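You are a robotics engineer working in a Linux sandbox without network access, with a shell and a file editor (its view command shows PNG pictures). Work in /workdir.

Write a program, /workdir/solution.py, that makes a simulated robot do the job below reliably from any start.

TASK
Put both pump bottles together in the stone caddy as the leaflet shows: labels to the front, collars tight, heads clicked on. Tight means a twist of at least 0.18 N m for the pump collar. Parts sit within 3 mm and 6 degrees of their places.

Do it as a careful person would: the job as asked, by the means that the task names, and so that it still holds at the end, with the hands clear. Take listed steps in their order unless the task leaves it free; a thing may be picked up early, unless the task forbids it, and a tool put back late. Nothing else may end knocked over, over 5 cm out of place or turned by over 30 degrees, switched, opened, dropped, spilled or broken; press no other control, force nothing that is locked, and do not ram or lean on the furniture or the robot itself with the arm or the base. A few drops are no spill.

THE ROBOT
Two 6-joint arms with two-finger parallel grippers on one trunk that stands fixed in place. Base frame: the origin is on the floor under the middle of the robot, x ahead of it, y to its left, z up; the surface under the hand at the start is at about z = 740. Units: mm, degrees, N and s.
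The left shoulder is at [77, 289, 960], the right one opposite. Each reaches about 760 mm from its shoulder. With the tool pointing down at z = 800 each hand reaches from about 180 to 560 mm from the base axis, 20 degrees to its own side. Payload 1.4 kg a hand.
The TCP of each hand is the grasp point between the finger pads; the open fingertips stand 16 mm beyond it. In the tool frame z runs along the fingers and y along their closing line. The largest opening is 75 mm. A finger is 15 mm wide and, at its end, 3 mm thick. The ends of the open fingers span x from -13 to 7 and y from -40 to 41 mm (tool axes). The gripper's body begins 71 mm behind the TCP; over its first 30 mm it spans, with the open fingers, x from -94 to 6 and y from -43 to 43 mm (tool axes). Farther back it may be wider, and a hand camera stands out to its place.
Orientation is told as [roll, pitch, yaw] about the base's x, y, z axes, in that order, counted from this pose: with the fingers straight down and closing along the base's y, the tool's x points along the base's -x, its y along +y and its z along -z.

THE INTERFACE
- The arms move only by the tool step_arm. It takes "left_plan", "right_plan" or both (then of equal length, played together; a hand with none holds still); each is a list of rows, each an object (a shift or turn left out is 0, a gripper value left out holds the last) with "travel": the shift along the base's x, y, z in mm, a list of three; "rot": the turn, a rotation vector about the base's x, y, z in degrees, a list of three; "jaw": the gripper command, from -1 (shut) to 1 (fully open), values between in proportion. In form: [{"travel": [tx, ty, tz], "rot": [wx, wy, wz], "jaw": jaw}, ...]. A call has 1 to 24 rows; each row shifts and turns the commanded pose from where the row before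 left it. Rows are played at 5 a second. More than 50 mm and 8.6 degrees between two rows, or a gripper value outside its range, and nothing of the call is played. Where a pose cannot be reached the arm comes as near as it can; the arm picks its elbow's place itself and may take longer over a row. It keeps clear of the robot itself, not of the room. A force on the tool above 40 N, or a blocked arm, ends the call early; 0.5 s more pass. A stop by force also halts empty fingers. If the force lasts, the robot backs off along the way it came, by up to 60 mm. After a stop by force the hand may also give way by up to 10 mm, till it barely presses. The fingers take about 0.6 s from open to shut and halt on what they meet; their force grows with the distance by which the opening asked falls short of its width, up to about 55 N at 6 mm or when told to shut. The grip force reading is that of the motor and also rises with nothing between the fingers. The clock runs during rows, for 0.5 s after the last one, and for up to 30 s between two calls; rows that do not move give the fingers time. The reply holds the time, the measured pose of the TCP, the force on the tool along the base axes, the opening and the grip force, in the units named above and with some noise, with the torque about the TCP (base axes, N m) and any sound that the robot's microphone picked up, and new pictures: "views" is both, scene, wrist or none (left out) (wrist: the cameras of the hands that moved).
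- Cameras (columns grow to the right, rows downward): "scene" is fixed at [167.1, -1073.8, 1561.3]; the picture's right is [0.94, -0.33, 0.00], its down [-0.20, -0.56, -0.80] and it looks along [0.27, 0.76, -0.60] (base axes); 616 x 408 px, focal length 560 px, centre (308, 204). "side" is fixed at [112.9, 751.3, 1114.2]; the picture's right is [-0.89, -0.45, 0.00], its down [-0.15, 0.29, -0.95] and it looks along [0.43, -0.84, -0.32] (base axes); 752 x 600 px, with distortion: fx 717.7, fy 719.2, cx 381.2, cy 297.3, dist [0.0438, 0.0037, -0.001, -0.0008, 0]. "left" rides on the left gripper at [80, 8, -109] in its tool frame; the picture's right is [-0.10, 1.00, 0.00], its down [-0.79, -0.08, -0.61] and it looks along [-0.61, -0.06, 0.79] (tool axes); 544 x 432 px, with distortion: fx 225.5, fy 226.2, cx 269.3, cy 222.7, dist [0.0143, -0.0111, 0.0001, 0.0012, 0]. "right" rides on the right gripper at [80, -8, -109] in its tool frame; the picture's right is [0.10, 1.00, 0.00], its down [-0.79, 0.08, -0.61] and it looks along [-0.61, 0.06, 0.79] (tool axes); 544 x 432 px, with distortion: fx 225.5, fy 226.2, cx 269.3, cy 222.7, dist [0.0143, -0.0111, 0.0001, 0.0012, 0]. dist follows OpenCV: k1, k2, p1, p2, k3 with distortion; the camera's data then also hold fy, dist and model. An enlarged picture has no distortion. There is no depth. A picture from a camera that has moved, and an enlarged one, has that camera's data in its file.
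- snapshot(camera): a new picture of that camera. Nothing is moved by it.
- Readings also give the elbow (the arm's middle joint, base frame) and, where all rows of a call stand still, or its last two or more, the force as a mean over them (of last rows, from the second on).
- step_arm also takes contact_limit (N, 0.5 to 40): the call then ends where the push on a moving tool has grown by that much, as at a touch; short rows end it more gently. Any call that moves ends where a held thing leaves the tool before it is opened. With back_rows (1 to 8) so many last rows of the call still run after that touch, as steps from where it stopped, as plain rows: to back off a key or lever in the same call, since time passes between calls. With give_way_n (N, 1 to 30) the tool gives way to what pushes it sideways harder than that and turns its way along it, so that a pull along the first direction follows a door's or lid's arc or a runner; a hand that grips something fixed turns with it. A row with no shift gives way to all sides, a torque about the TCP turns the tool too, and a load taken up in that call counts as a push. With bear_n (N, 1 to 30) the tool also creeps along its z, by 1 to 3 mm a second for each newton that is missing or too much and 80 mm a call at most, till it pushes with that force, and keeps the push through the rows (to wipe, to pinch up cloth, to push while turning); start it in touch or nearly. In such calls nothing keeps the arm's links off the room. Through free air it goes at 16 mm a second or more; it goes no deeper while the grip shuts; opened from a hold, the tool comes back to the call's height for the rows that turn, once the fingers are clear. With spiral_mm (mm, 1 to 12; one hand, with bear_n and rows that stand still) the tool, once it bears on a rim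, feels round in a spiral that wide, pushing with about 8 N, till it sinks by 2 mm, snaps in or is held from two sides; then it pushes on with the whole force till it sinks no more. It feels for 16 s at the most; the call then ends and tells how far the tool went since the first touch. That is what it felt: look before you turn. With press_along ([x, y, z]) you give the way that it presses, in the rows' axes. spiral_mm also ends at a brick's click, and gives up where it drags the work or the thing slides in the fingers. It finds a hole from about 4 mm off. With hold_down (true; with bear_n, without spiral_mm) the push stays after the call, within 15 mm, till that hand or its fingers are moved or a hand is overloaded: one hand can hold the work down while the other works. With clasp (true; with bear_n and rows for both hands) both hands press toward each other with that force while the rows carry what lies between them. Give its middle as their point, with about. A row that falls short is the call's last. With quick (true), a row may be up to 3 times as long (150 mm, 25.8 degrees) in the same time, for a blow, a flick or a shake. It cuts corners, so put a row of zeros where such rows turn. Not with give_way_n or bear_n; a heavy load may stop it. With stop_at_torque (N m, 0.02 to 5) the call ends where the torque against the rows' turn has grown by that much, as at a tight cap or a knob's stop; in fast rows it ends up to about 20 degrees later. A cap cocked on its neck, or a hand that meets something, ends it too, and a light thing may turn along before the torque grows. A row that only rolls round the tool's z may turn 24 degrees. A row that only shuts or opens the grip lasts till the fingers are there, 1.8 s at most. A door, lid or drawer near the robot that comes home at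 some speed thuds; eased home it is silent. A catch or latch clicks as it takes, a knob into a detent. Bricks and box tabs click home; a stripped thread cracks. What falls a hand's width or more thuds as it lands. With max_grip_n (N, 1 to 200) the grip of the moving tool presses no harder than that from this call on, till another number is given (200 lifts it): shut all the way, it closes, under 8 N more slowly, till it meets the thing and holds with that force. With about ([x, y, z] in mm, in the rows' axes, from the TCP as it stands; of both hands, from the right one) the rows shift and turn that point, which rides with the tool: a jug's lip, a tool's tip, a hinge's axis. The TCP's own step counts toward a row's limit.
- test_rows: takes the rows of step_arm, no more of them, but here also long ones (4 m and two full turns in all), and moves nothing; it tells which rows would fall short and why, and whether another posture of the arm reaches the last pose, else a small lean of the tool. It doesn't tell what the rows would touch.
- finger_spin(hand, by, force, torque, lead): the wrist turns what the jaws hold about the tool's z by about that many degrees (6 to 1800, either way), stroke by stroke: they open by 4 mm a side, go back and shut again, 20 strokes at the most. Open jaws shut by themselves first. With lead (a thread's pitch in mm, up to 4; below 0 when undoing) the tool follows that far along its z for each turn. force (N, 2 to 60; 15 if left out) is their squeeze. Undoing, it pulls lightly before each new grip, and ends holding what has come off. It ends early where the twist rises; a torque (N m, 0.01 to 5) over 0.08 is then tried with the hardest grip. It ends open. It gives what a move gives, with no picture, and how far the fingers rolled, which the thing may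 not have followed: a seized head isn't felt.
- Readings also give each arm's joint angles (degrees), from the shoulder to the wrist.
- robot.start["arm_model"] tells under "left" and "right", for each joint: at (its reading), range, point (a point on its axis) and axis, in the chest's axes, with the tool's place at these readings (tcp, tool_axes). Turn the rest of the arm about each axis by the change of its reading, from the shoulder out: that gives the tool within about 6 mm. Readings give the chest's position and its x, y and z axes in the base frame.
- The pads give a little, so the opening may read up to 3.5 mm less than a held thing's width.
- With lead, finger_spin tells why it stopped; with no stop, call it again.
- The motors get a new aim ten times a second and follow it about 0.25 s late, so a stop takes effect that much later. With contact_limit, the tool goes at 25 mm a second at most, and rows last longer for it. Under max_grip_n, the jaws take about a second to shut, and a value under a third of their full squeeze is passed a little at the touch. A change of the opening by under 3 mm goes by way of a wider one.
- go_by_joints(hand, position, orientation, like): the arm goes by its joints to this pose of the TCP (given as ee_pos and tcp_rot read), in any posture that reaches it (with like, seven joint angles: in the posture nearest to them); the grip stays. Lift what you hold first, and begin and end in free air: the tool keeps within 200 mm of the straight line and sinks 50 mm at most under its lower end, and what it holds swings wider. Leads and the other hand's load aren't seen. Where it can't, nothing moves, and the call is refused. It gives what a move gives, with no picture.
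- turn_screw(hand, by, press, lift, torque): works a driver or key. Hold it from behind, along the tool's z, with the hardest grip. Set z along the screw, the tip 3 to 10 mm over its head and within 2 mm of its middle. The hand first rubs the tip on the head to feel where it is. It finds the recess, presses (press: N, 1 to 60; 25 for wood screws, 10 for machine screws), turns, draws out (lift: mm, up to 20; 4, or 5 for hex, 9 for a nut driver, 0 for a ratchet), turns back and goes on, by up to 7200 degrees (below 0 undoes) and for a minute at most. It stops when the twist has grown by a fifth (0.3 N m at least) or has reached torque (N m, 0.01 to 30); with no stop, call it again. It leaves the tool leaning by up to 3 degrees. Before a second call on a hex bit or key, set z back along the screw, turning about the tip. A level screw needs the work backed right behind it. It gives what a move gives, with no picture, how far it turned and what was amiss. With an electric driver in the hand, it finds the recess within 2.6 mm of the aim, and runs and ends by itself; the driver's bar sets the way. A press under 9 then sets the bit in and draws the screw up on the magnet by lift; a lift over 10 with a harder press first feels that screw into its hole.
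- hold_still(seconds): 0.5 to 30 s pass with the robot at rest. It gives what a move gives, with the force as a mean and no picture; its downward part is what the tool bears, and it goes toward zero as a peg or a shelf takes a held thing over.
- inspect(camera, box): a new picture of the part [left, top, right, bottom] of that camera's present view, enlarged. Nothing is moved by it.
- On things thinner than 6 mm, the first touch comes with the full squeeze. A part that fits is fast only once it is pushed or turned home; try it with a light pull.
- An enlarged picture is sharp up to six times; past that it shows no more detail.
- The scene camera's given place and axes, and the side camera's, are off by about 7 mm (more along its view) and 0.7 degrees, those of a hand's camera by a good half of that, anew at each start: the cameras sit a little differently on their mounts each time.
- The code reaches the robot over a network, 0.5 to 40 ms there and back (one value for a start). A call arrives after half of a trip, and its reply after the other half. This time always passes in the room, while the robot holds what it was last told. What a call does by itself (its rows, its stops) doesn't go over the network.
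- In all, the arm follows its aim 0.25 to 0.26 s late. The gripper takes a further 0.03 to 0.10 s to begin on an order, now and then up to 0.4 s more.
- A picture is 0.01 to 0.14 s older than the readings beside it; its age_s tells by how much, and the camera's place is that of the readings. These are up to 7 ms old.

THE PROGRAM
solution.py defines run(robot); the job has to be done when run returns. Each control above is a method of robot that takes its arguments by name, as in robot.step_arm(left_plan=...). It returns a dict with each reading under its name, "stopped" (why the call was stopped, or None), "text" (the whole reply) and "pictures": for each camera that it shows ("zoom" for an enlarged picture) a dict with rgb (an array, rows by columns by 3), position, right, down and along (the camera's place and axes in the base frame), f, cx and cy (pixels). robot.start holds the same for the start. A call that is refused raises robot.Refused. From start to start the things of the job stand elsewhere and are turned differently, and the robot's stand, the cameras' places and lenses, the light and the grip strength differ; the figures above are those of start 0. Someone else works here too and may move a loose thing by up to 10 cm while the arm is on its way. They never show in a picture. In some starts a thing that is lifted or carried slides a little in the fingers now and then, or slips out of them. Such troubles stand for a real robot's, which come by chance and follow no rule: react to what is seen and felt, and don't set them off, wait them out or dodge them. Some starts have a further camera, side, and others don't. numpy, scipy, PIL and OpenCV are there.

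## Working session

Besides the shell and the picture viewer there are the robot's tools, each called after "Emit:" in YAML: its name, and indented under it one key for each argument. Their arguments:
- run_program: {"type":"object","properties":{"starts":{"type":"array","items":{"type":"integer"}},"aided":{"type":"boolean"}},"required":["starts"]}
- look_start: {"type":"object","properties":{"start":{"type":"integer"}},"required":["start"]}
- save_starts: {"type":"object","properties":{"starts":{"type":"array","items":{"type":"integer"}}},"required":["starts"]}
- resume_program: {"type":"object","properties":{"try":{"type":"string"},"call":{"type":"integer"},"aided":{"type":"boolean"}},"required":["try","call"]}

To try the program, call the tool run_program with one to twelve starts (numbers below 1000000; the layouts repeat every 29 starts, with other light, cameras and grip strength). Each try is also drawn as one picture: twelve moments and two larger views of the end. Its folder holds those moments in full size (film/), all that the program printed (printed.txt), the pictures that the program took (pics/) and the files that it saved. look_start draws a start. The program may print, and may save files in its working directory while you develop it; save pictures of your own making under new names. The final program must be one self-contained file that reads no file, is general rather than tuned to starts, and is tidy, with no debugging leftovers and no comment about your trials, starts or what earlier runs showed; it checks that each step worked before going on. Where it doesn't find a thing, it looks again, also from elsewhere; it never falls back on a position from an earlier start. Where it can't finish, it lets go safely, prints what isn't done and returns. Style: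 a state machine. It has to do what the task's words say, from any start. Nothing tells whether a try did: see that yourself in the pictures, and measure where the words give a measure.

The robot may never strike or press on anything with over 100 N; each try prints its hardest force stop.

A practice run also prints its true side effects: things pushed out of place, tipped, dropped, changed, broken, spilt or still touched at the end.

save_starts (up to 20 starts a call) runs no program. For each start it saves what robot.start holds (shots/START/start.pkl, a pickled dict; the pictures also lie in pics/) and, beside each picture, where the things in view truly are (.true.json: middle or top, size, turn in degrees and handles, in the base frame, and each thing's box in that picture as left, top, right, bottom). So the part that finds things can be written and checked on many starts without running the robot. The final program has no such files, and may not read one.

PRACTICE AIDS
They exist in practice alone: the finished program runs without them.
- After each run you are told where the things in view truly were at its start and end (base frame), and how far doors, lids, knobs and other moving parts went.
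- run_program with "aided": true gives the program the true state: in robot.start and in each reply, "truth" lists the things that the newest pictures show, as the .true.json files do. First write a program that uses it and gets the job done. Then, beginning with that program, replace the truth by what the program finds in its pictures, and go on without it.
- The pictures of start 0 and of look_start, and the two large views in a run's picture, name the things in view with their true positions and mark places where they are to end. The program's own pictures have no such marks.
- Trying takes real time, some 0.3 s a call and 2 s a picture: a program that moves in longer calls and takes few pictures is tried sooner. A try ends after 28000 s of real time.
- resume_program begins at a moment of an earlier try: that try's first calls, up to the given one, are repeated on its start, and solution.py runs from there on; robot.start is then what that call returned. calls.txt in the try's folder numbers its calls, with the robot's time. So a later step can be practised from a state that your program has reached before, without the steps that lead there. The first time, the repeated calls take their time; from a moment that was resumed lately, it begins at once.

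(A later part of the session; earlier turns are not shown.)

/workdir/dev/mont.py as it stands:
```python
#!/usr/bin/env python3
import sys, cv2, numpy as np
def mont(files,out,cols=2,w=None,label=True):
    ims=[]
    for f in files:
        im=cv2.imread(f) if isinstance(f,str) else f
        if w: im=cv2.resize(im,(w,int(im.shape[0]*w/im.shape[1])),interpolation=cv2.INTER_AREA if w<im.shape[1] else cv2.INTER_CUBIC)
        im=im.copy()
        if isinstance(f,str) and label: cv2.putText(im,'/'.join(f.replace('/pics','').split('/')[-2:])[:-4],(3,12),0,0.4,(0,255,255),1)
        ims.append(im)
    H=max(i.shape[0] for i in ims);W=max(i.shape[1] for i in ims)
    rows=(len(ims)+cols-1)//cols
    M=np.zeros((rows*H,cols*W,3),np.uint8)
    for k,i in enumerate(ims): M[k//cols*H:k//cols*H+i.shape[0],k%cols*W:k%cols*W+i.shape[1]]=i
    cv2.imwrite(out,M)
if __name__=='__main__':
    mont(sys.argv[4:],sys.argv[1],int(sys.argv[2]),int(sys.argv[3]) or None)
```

View /workdir/tmp/a.png

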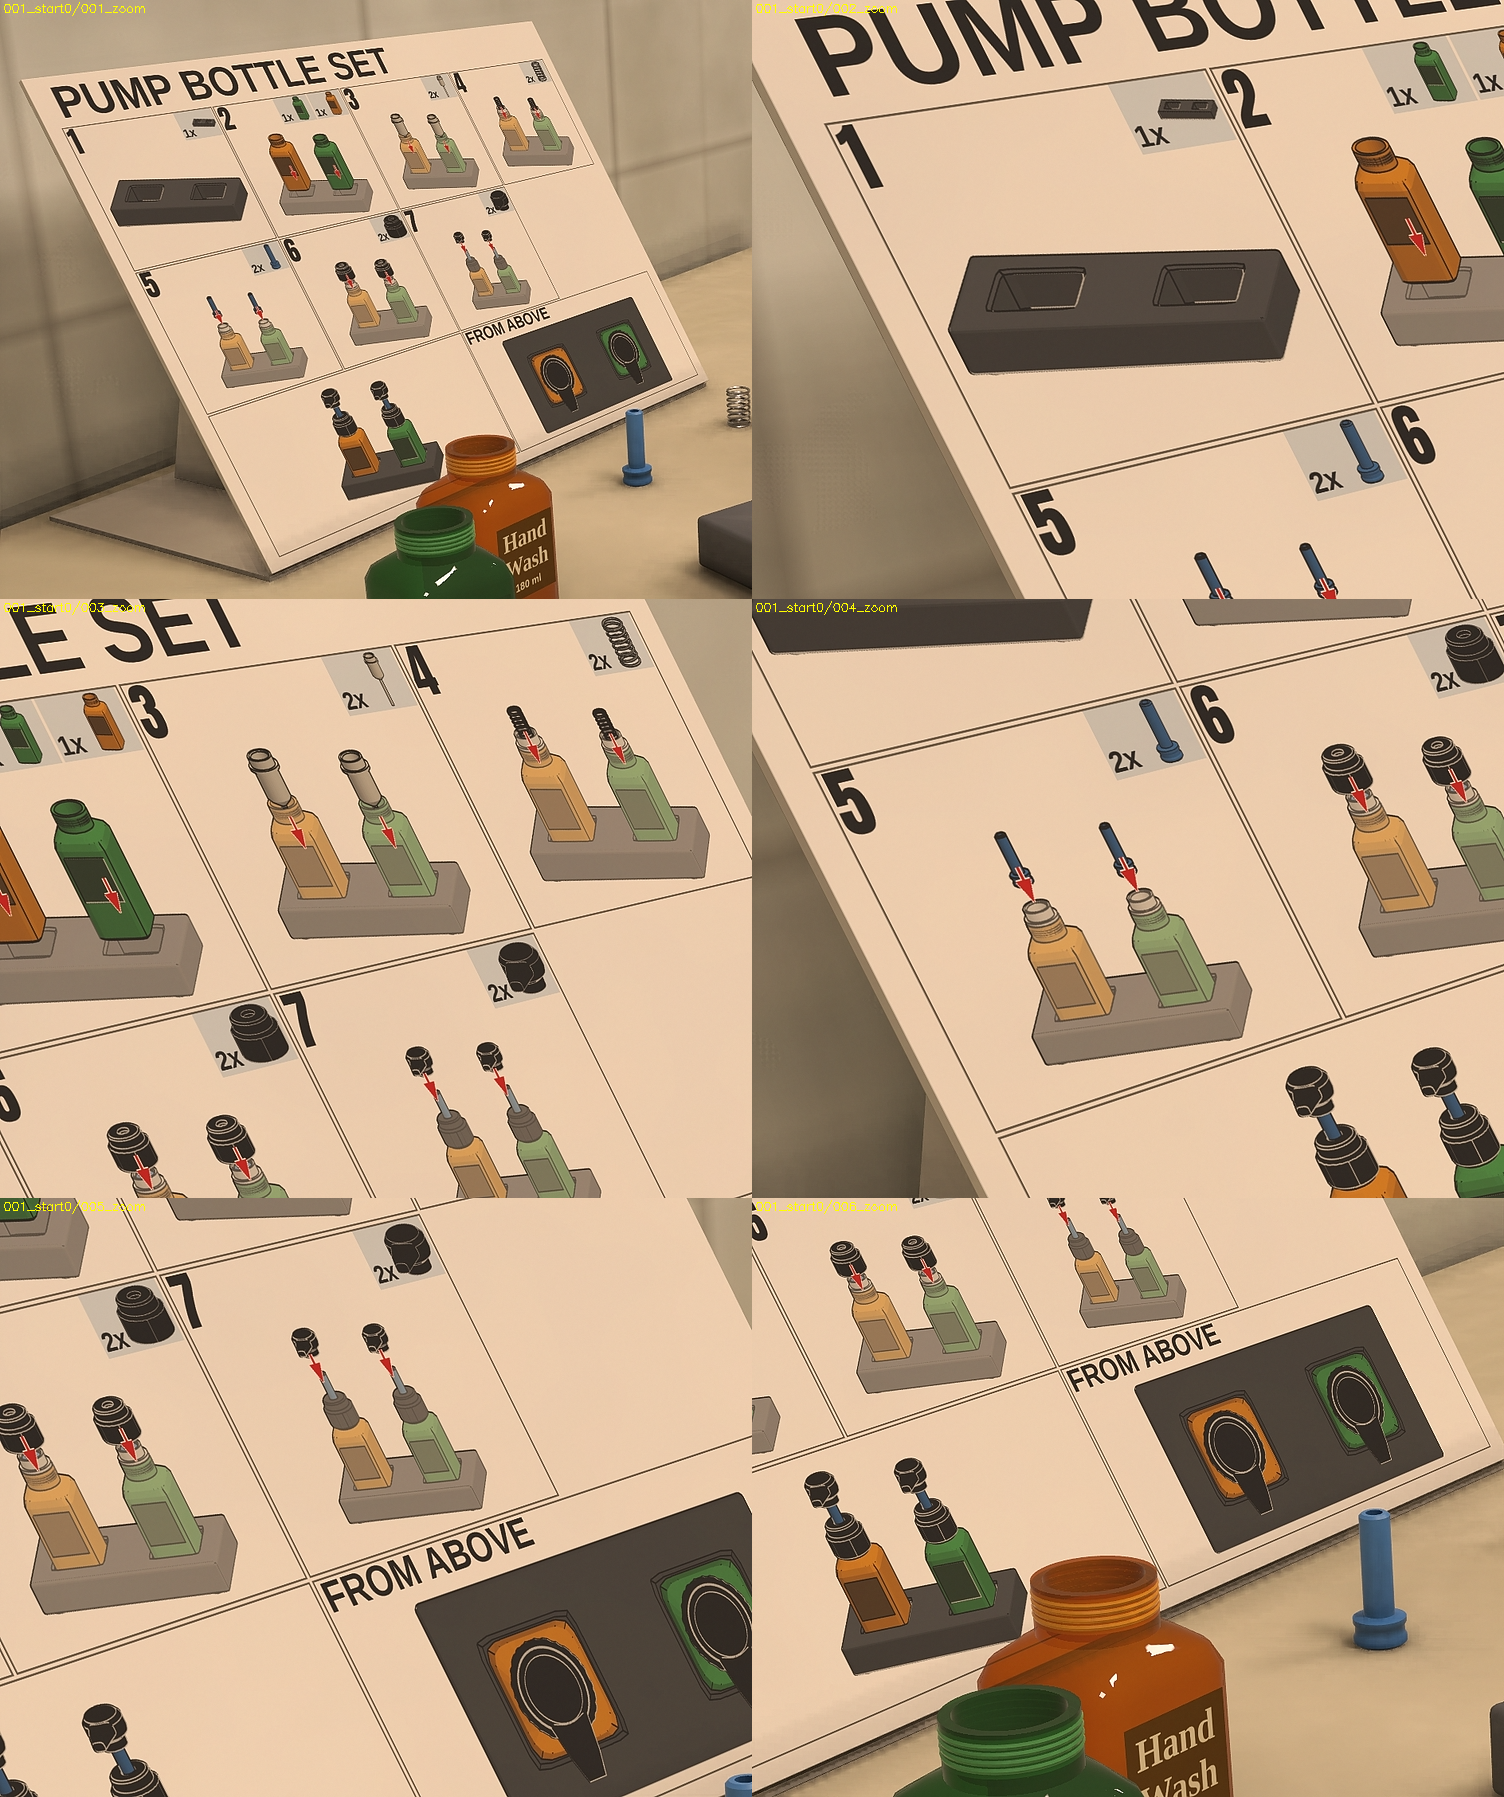

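View /workdir/tmp/b.png

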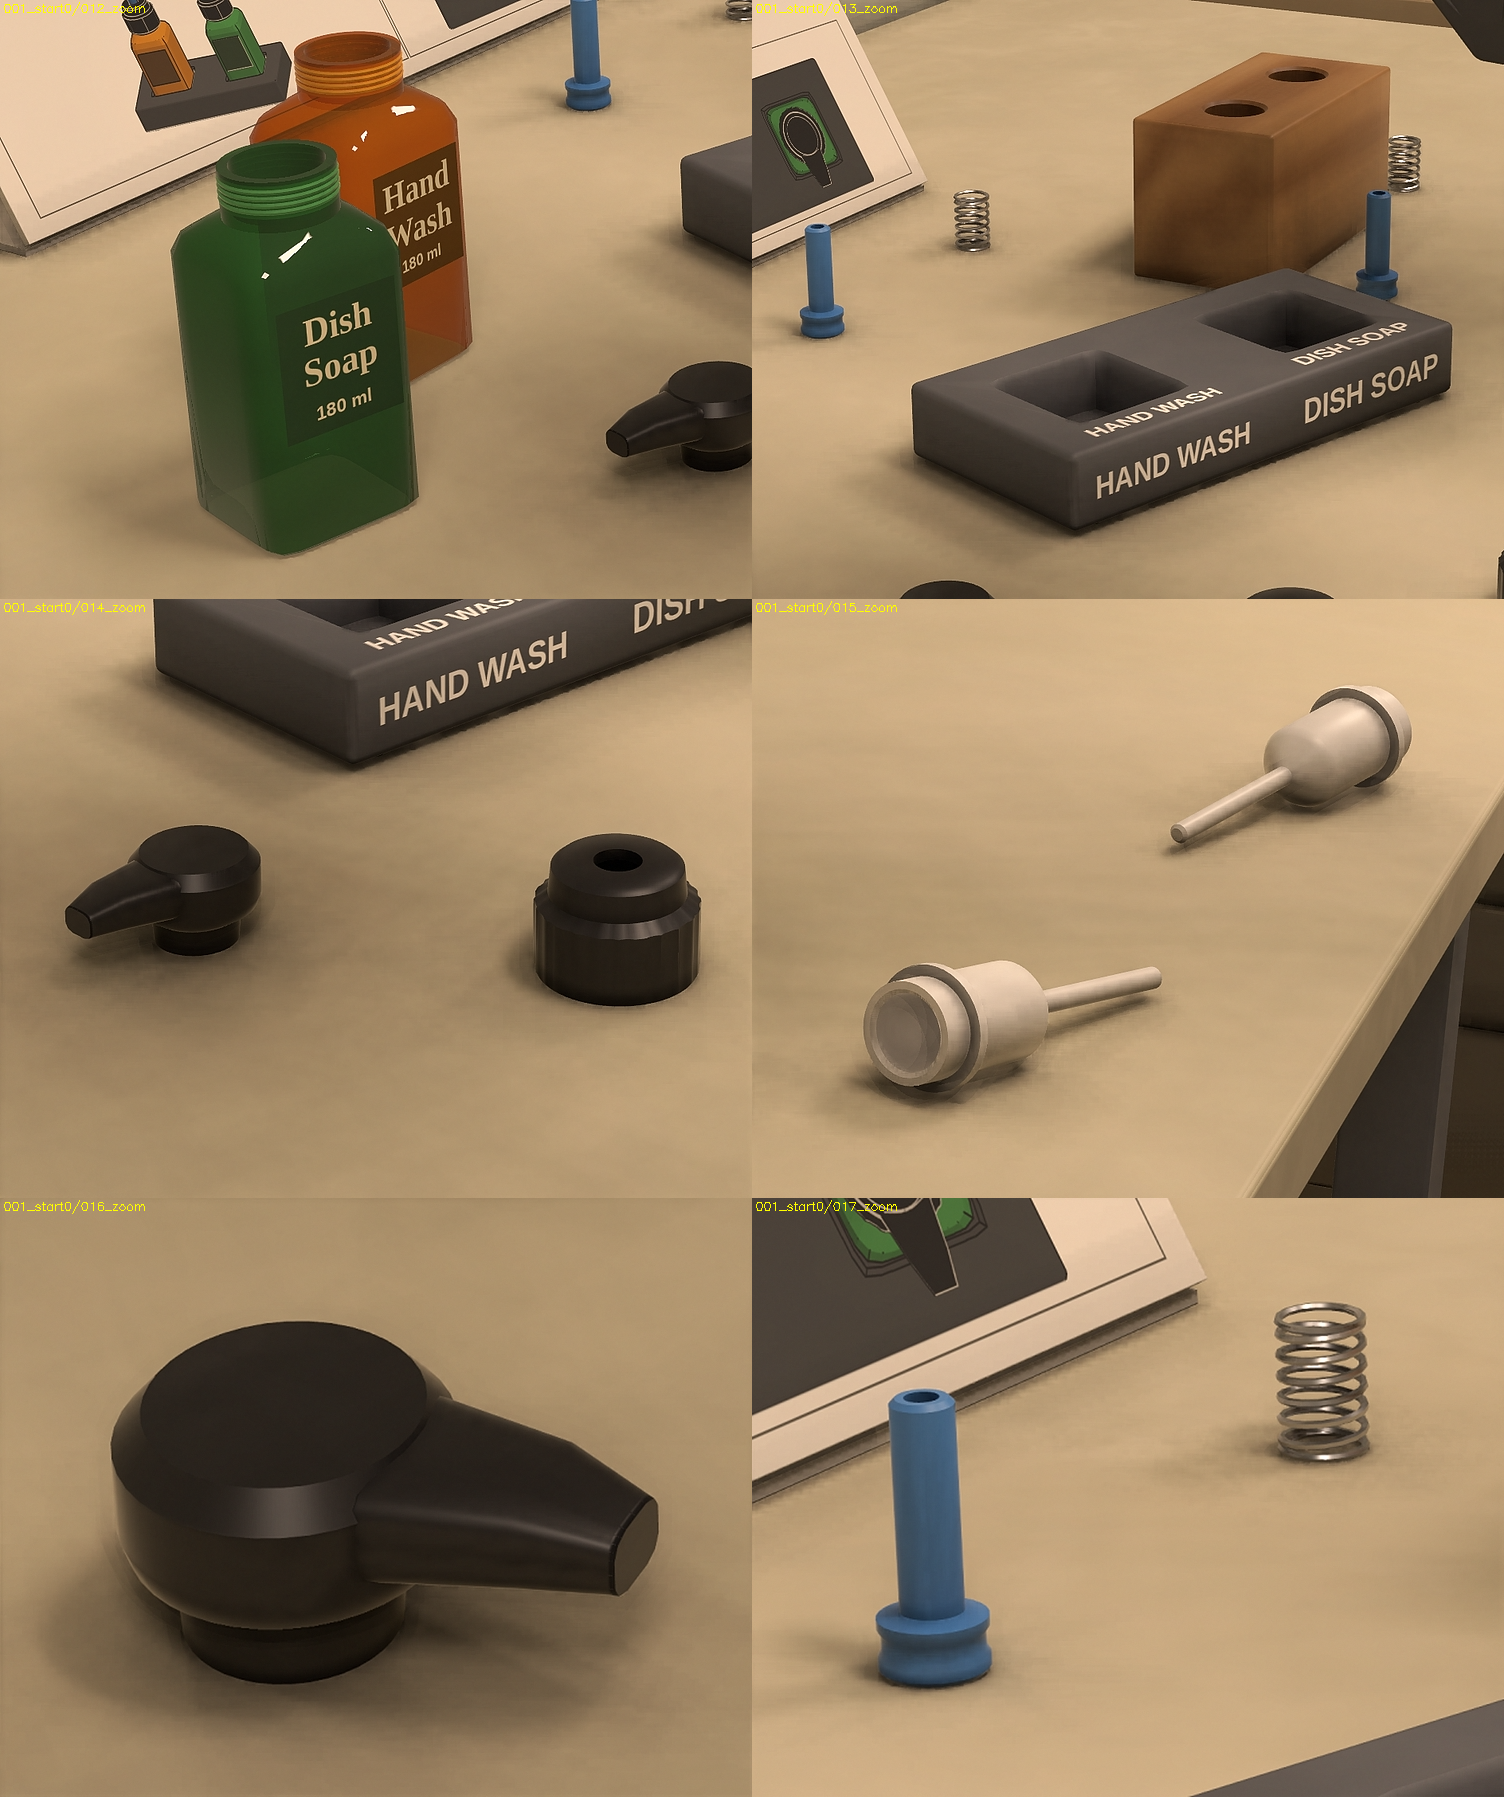

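View /workdir/tmp/c.png

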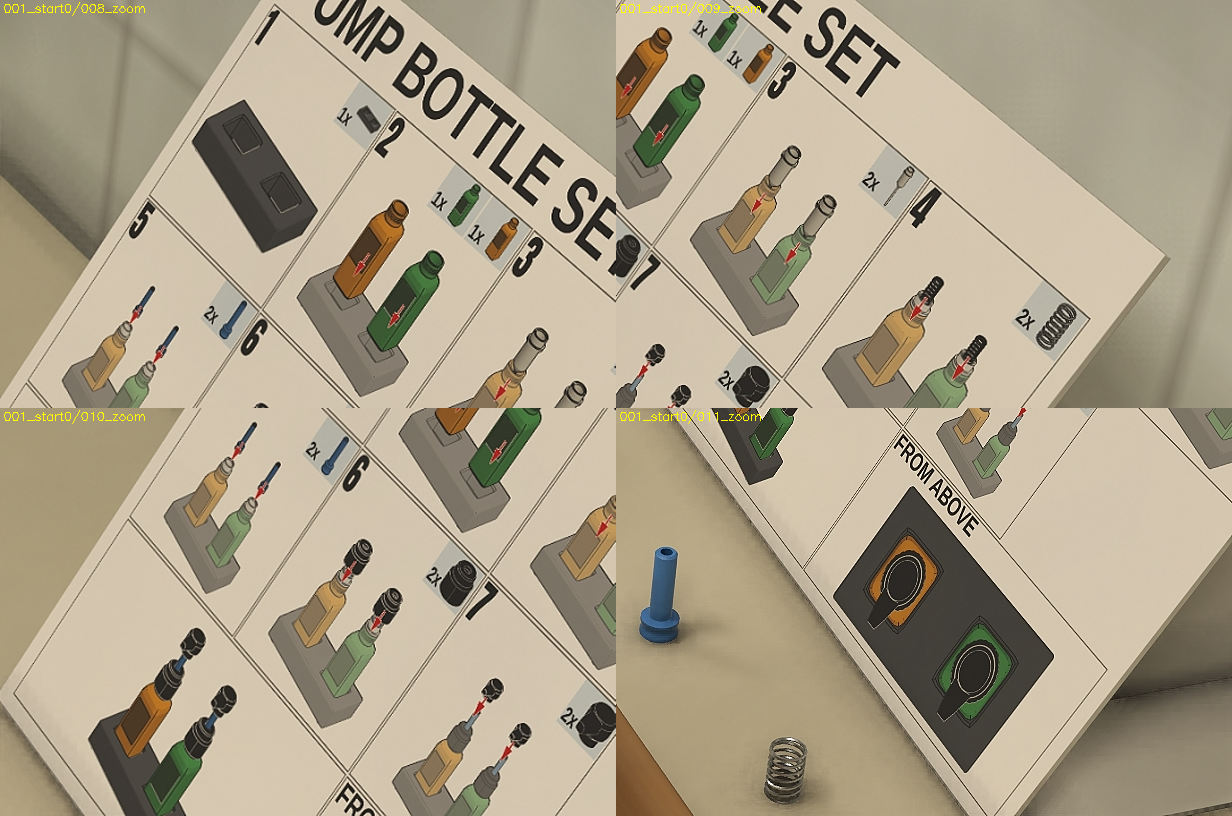

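```bash
cd /workdir; dev/mont.py tmp/a.png 3 0 shots/{1,2,3,4,5,6,7,8,9}/pics/000_scene.png; dev/mont.py tmp/b.png 3 0 shots/1{0,1,2,3,4,5,6,7,8,9}/pics/000_scene.png; python3 - <<'E'
import json,glob,pickle
for s in range(20):
    th={}
    for f in glob.glob(f'shots/{s}/pics/*.true.json'):
        for t in json.load(open(f))['things']: th[(t['name'],tuple(t['centre']))]=t
    st=pickle.load(open(f'shots/{s}/start.pkl','rb'))
    print(s,list(st['pictures']),st['chest position'],st['left_ee_pos'],st['right_ee_pos'],st['pictures']['scene']['position'],st['pictures']['side']['position'], [t['foot_top_z'] for t in th.values() if 'caddy' in t['name']])
    print('   ','; '.join(f"{t['name'].replace('pump ','').split()[0][:6]} {t['centre'][0]:.0f},{t['centre'][1]:.0f},{t['yaw']:.0f}"+(f" T{t['tilt']}" if t['tilt'] else '') for k,t in sorted(th.items())))
E
```

```text
0 ['scene', 'right', 'left', 'side'] [-0.1, 0.1, 960.0] [314.9, 110.2, 966.4] [293.7, -158.6, 1010.4] [  167.1 -1073.8  1561.3] [ 112.9  751.3 1114.2] [[740.0, 772.0]]
    dish 575,246,-108; hand 620,161,-94; barrel 330,-395,-19 T84; barrel 344,-174,158 T84; collar 323,46,-71; collar 380,134,-58; head 388,331,-85; head 487,177,162; piston 497,-222,51; piston 694,-71,157; spring 547,-380,36; spring 696,-201,-99; stand 572,-265,-90; stone 503,-45,-111
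1 ['scene', 'right', 'left', 'side'] [0.0, -0.1, 960.3] [302.1, 390.3, 964.9] [199.8, -521.6, 967.6] [ 902.8  541.6 1550.3] [ 327.7  863.2 1077.9] [[740.0, 772.0]]
    dish 558,150,-90; hand 532,21,-113; barrel 394,-223,-24 T84; barrel 714,-546,27 T84; collar 416,-25,-73; collar 454,72,-74; head 453,141,-102; head 562,219,-74; piston 401,-444,-16; piston 567,-642,4; spring 397,-572,-63; spring 499,-538,172; stone 570,-203,-25
2 ['scene', 'right', 'left', 'side'] [0.0, 0.1, 960.1] [295.7, 153.1, 1024.5] [307.8, -131.1, 966.2] [ 857.4 -371.5 1656.3] [ 360.5 -882.2 1290. ] [[740.0, 772.0]]
    dish 645,193,-63; hand 498,114,-58; barrel 394,-159,-14 T84; barrel 509,-424,115 T84; collar 321,49,-84; collar 349,183,-100; head 410,271,163; head 537,350,-55; piston 499,-198,-121; piston 671,-201,-8; spring 317,-153,-68; spring 617,3,69; stand 572,-265,-90; stone 521,-40,-95
3 ['scene', 'right', 'left', 'side'] [0.1, -0.1, 960.0] [308.8, 377.1, 966.8] [287.7, -270.3, 967.1] [ 817.4 -810.1 1460.4] [ -156.3 -1187.3  1400.2] [[740.0, 772.0]]
    dish 583,197,-106; hand 540,73,-48; barrel 353,-462,18 T84; barrel 704,-369,164 T84; collar 398,-10,-117; collar 422,69,-59; head 327,97,-51; head 350,211,-81; piston 347,-345,-124; piston 556,-578,12; spring 291,-450,-45; spring 398,-343,76; stand 572,-365,-90; stone 436,-164,-100
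4 ['scene', 'right', 'left', 'side'] [0.1, 0.1, 960.1] [234.7, 488.3, 966.1] [256.2, -93.6, 1007.1] [ 130.8  462.7 1701. ] [ -20.9 -744.9 1102.6] [[740.0, 772.0]]
    dish 664,295,-113; hand 604,161,-51; barrel 346,-279,-69 T91; barrel 574,-148,-34 T84; collar 407,152,-14; collar 488,213,12; head 425,356,-111; head 546,296,-126; piston 414,-152,-177; piston 569,-389,-22; spring 398,11,81; spring 446,-7,123; stone 581,34,9
5 ['scene', 'right', 'left', 'side'] [0.0, -0.0, 960.0] [316.1, 108.9, 967.4] [341.2, -198.2, 967.3] [ 159.8 -755.1 1506.1] [ 350.3  830.4 1145.4] [[740.0, 772.0]]
    dish 668,198,111; hand 492,79,7; barrel 407,-159,117 T84; barrel 608,-444,49 T84; collar 381,-43,155; collar 412,124,112; head 447,315,-112; head 494,185,-60; piston 365,-402,44; piston 408,-219,-96; spring 481,-345,129; spring 662,-137,104; stand 622,-315,-90; stone 550,-92,-70
6 ['scene', 'right', 'left', 'side'] [-0.1, -0.2, 959.9] [302.9, 388.7, 966.7] [300.6, -256.1, 1023.4] [ 720.7 -672.7 1737.1] [  66.7 -973.8 1167.4] [[740.0, 772.0]]
    dish 733,151,-107; hand 502,54,103; barrel 417,-517,29 T84; barrel 791,-299,52 T84; collar 431,62,14; collar 522,160,-95; head 385,243,-106; head 590,248,-66; piston 414,-443,-76; piston 655,-102,11; spring 404,8,42; spring 519,-447,-13; stand 622,-315,-90; stone 490,-134,-170
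7 ['scene', 'right', 'left', 'side'] [0.0, 0.0, 959.9] [304.7, 383.0, 989.3] [338.7, -280.4, 967.1] [ 833.1  577.4 1512.7] [ -372.2 -1054.2  1363.8] [[740.0, 772.0]]
    dish 606,48,-103; hand 533,81,-89; barrel 576,-526,-9 T84; barrel 711,-344,-10 T84; collar 405,32,-89; collar 472,-8,-40; head 367,167,11; head 536,176,-116; piston 512,-520,-93; piston 723,-219,-164; spring 354,-362,-109; spring 479,-329,130; stand 622,-365,-90; stone 509,-169,80
8 ['scene', 'right', 'left', 'side'] [-0.0, 0.1, 960.0] [320.6, 96.9, 967.2] [311.1, -123.3, 967.3] [ 750.3  622.4 1438.7] [   95.  -1200.5  1224.9] [[740.0, 772.0]]
    dish 572,242,-110; hand 521,123,-59; barrel 335,-335,152 T84; barrel 443,-374,57 T84; collar 333,92,-64; collar 343,170,-59; head 344,331,-123; head 430,216,120; piston 317,-227,-19; piston 575,-158,86; spring 451,-182,83; spring 507,-165,-143; stand 572,-265,-90; stone 466,-25,172
9 ['scene', 'right', 'left', 'side'] [0.1, -0.1, 959.8] [286.4, 421.0, 986.7] [334.7, -209.7, 966.5] [ 682.5  743.3 1383.1] [ -356.3 -1011.2  1145.2] [[740.0, 772.0]]
    dish 555,156,-70; hand 650,68,-49; barrel 369,-391,18 T84; barrel 505,-426,-121 T84; collar 401,7,-54; collar 440,105,-50; head 474,189,-157; head 579,287,-84; piston 412,-158,-42; piston 628,-188,-141; spring 363,-125,5; spring 599,-109,-177; stand 622,-365,-90; stone 514,-137,-94
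10 ['scene', 'right', 'left', 'side'] [0.1, 0.1, 960.1] [308.6, 126.8, 1001.0] [297.3, -152.0, 967.0] [  45.6  968.1 1505.1] [    9.8 -1467.4  1392.9] [[740.0, 772.0]]
    dish 676,285,69; hand 565,234,-48; barrel 455,-316,52 T84; barrel 472,-191,24 T84; collar 406,48,27; collar 424,156,-61; head 453,324,-7; head 588,327,133; piston 401,-193,-54; piston 414,-90,71; spring 357,-348,-28; spring 704,-122,-64; stand 622,-215,-90; stone 575,15,-134
11 ['scene', 'right', 'left', 'side'] [0.1, 0.1, 960.0] [311.9, 362.4, 963.7] [324.3, -440.4, 966.3] [ 807.7 -403.8 1635.8] [-1018.1 -1539.1  1657.4] [[740.0, 772.0]]
    dish 472,161,-94; hand 414,52,-88; barrel 361,-411,124 T84; barrel 447,-15,-76 T84; collar 283,-95,-77; collar 339,30,93; head 328,150,172; head 459,222,-96; piston 283,-285,162; piston 287,-444,-166; spring 274,-335,-95; spring 338,-482,106; stand 522,-365,-90; stone 435,-167,-74
12 ['scene', 'right', 'left', 'side'] [-0.2, -0.0, 960.1] [272.5, 27.1, 966.3] [270.0, -288.2, 992.0] [ -91.8 -842.1 1426.2] [  28.6  659.2 1189.3] [[740.0, 772.0]]
    dish 649,114,-93; hand 627,-37,-96; barrel 377,-396,-176 T84; barrel 643,-251,-85 T84; collar 336,-65,40; collar 336,46,-55; head 427,198,-117; head 451,28,-124; piston 363,-237,-159; piston 649,-308,20; spring 325,-591,92; spring 483,-303,56; stand 572,-415,-90; stone 488,-163,-89
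13 ['scene', 'right', 'left', 'side'] [-0.1, 0.1, 960.2] [281.9, 180.0, 1011.6] [275.0, -438.8, 964.3] [ 679.6 -987.2 1661.1] [ -89.5  716.6 1094.4] [[740.0, 772.0]]
    dish 585,320,-136; hand 433,211,-94; barrel 380,-218,-94 T84; barrel 526,226,47 T84; collar 327,269,-62; collar 344,163,-76; head 384,376,-115; head 431,295,32; piston 316,-98,-3; piston 424,-313,-139; spring 443,-144,-78; spring 459,-96,-84; stand 522,-215,-90; stone 388,32,155
14 ['scene', 'right', 'left', 'side'] [0.1, -0.0, 960.0] [271.6, 28.6, 990.6] [304.5, -355.5, 1010.0] [ 720.4 -753.5 1531.2] [ -139.8 -1248.4  1180.5] [[740.0, 772.0]]
    dish 616,57,-145; hand 451,47,-61; barrel 383,-461,-91 T84; barrel 473,-348,-165 T84; collar 350,137,-86; collar 361,-79,-119; head 361,241,-69; head 467,167,-33; piston 314,-168,25; piston 430,-558,106; spring 390,-358,35; spring 477,-495,44; stand 572,-365,-90; stone 534,-132,121
15 ['scene', 'right', 'left', 'side'] [-0.1, 0.1, 960.1] [289.7, 419.0, 966.2] [307.8, -246.5, 966.2] [ 440.9  787.5 1432.1] [  392.6 -1035.9  1083.5] [[740.0, 772.0]]
    dish 590,62,-86; hand 789,-66,-81; barrel 481,-380,129 T84; barrel 770,-445,43 T84; collar 455,-35,-15; collar 498,38,-66; head 498,114,-106; head 506,203,-105; piston 450,-534,-153; piston 764,-292,1; spring 411,-112,-101; spring 461,-301,-154; stand 672,-415,-90; stone 574,-157,-80
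16 ['scene', 'right', 'left', 'side'] [0.0, -0.1, 960.1] [317.9, 104.8, 967.3] [339.6, -200.9, 967.1] [ 720.4  443.7 1660.9] [-114.5 -796.9 1124.6] [[740.0, 772.0]]
    dish 511,190,-94; hand 533,92,-119; leafle 720,-18,-91; barrel 533,-470,104 T84; barrel 664,-385,168 T84; collar 324,159,-106; collar 413,59,20; head 488,350,-60; head 527,261,-94; piston 326,-370,-49; piston 457,-416,-117; spring 308,-170,170; spring 585,-190,56; stand 572,-315,-90; stone 475,-58,171
17 ['scene', 'right', 'left', 'side'] [-0.1, -0.1, 960.1] [351.4, 180.0, 967.1] [313.7, -115.3, 967.5] [ 672.2 -702.9 1430.1] [ 157.3 -846.1 1107.9] [[740.0, 772.0]]
    dish 580,309,-129; hand 522,192,163; barrel 421,-201,165 T84; barrel 640,56,-29 T84; collar 358,177,-113; collar 388,271,-107; head 459,301,-102; head 468,384,-65; piston 441,-286,115; piston 629,-360,-99; spring 461,-109,169; spring 522,-109,-113; stand 572,-215,-90; stone 470,30,-159
18 ['scene', 'right', 'left', 'side'] [-0.0, 0.2, 960.0] [313.0, 115.9, 988.3] [296.3, -152.6, 1002.5] [ 275.8  974.5 1584.1] [ -188.5 -1046.4  1190.1] [[740.0, 772.0]]
    dish 663,255,-114; hand 760,59,-57; barrel 544,-216,69 T84; barrel 554,-405,179 T84; collar 436,-25,-12; collar 494,179,24; head 445,314,-59; head 555,262,-110; piston 416,-138,-106; piston 710,-97,-151; spring 471,-97,173; spring 757,-319,158; stone 600,-12,-94
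19 ['scene', 'right', 'left', 'side'] [-0.1, 0.1, 959.9] [273.9, -0.3, 967.5] [240.7, -312.9, 966.9] [  670.5 -1166.1  1663.3] [ -101.  -1281.9  1245.1] [[740.0, 772.0]]
    dish 460,78,148; hand 537,-65,84; barrel 411,-490,161 T84; barrel 599,-220,110 T84; collar 353,112,142; collar 380,-41,60; head 330,254,-89; head 440,169,-102; piston 321,-433,-21; piston 555,-582,-175; spring 509,-436,50; spring 542,-508,127; stand 572,-365,-90; stone 427,-218,-101
```

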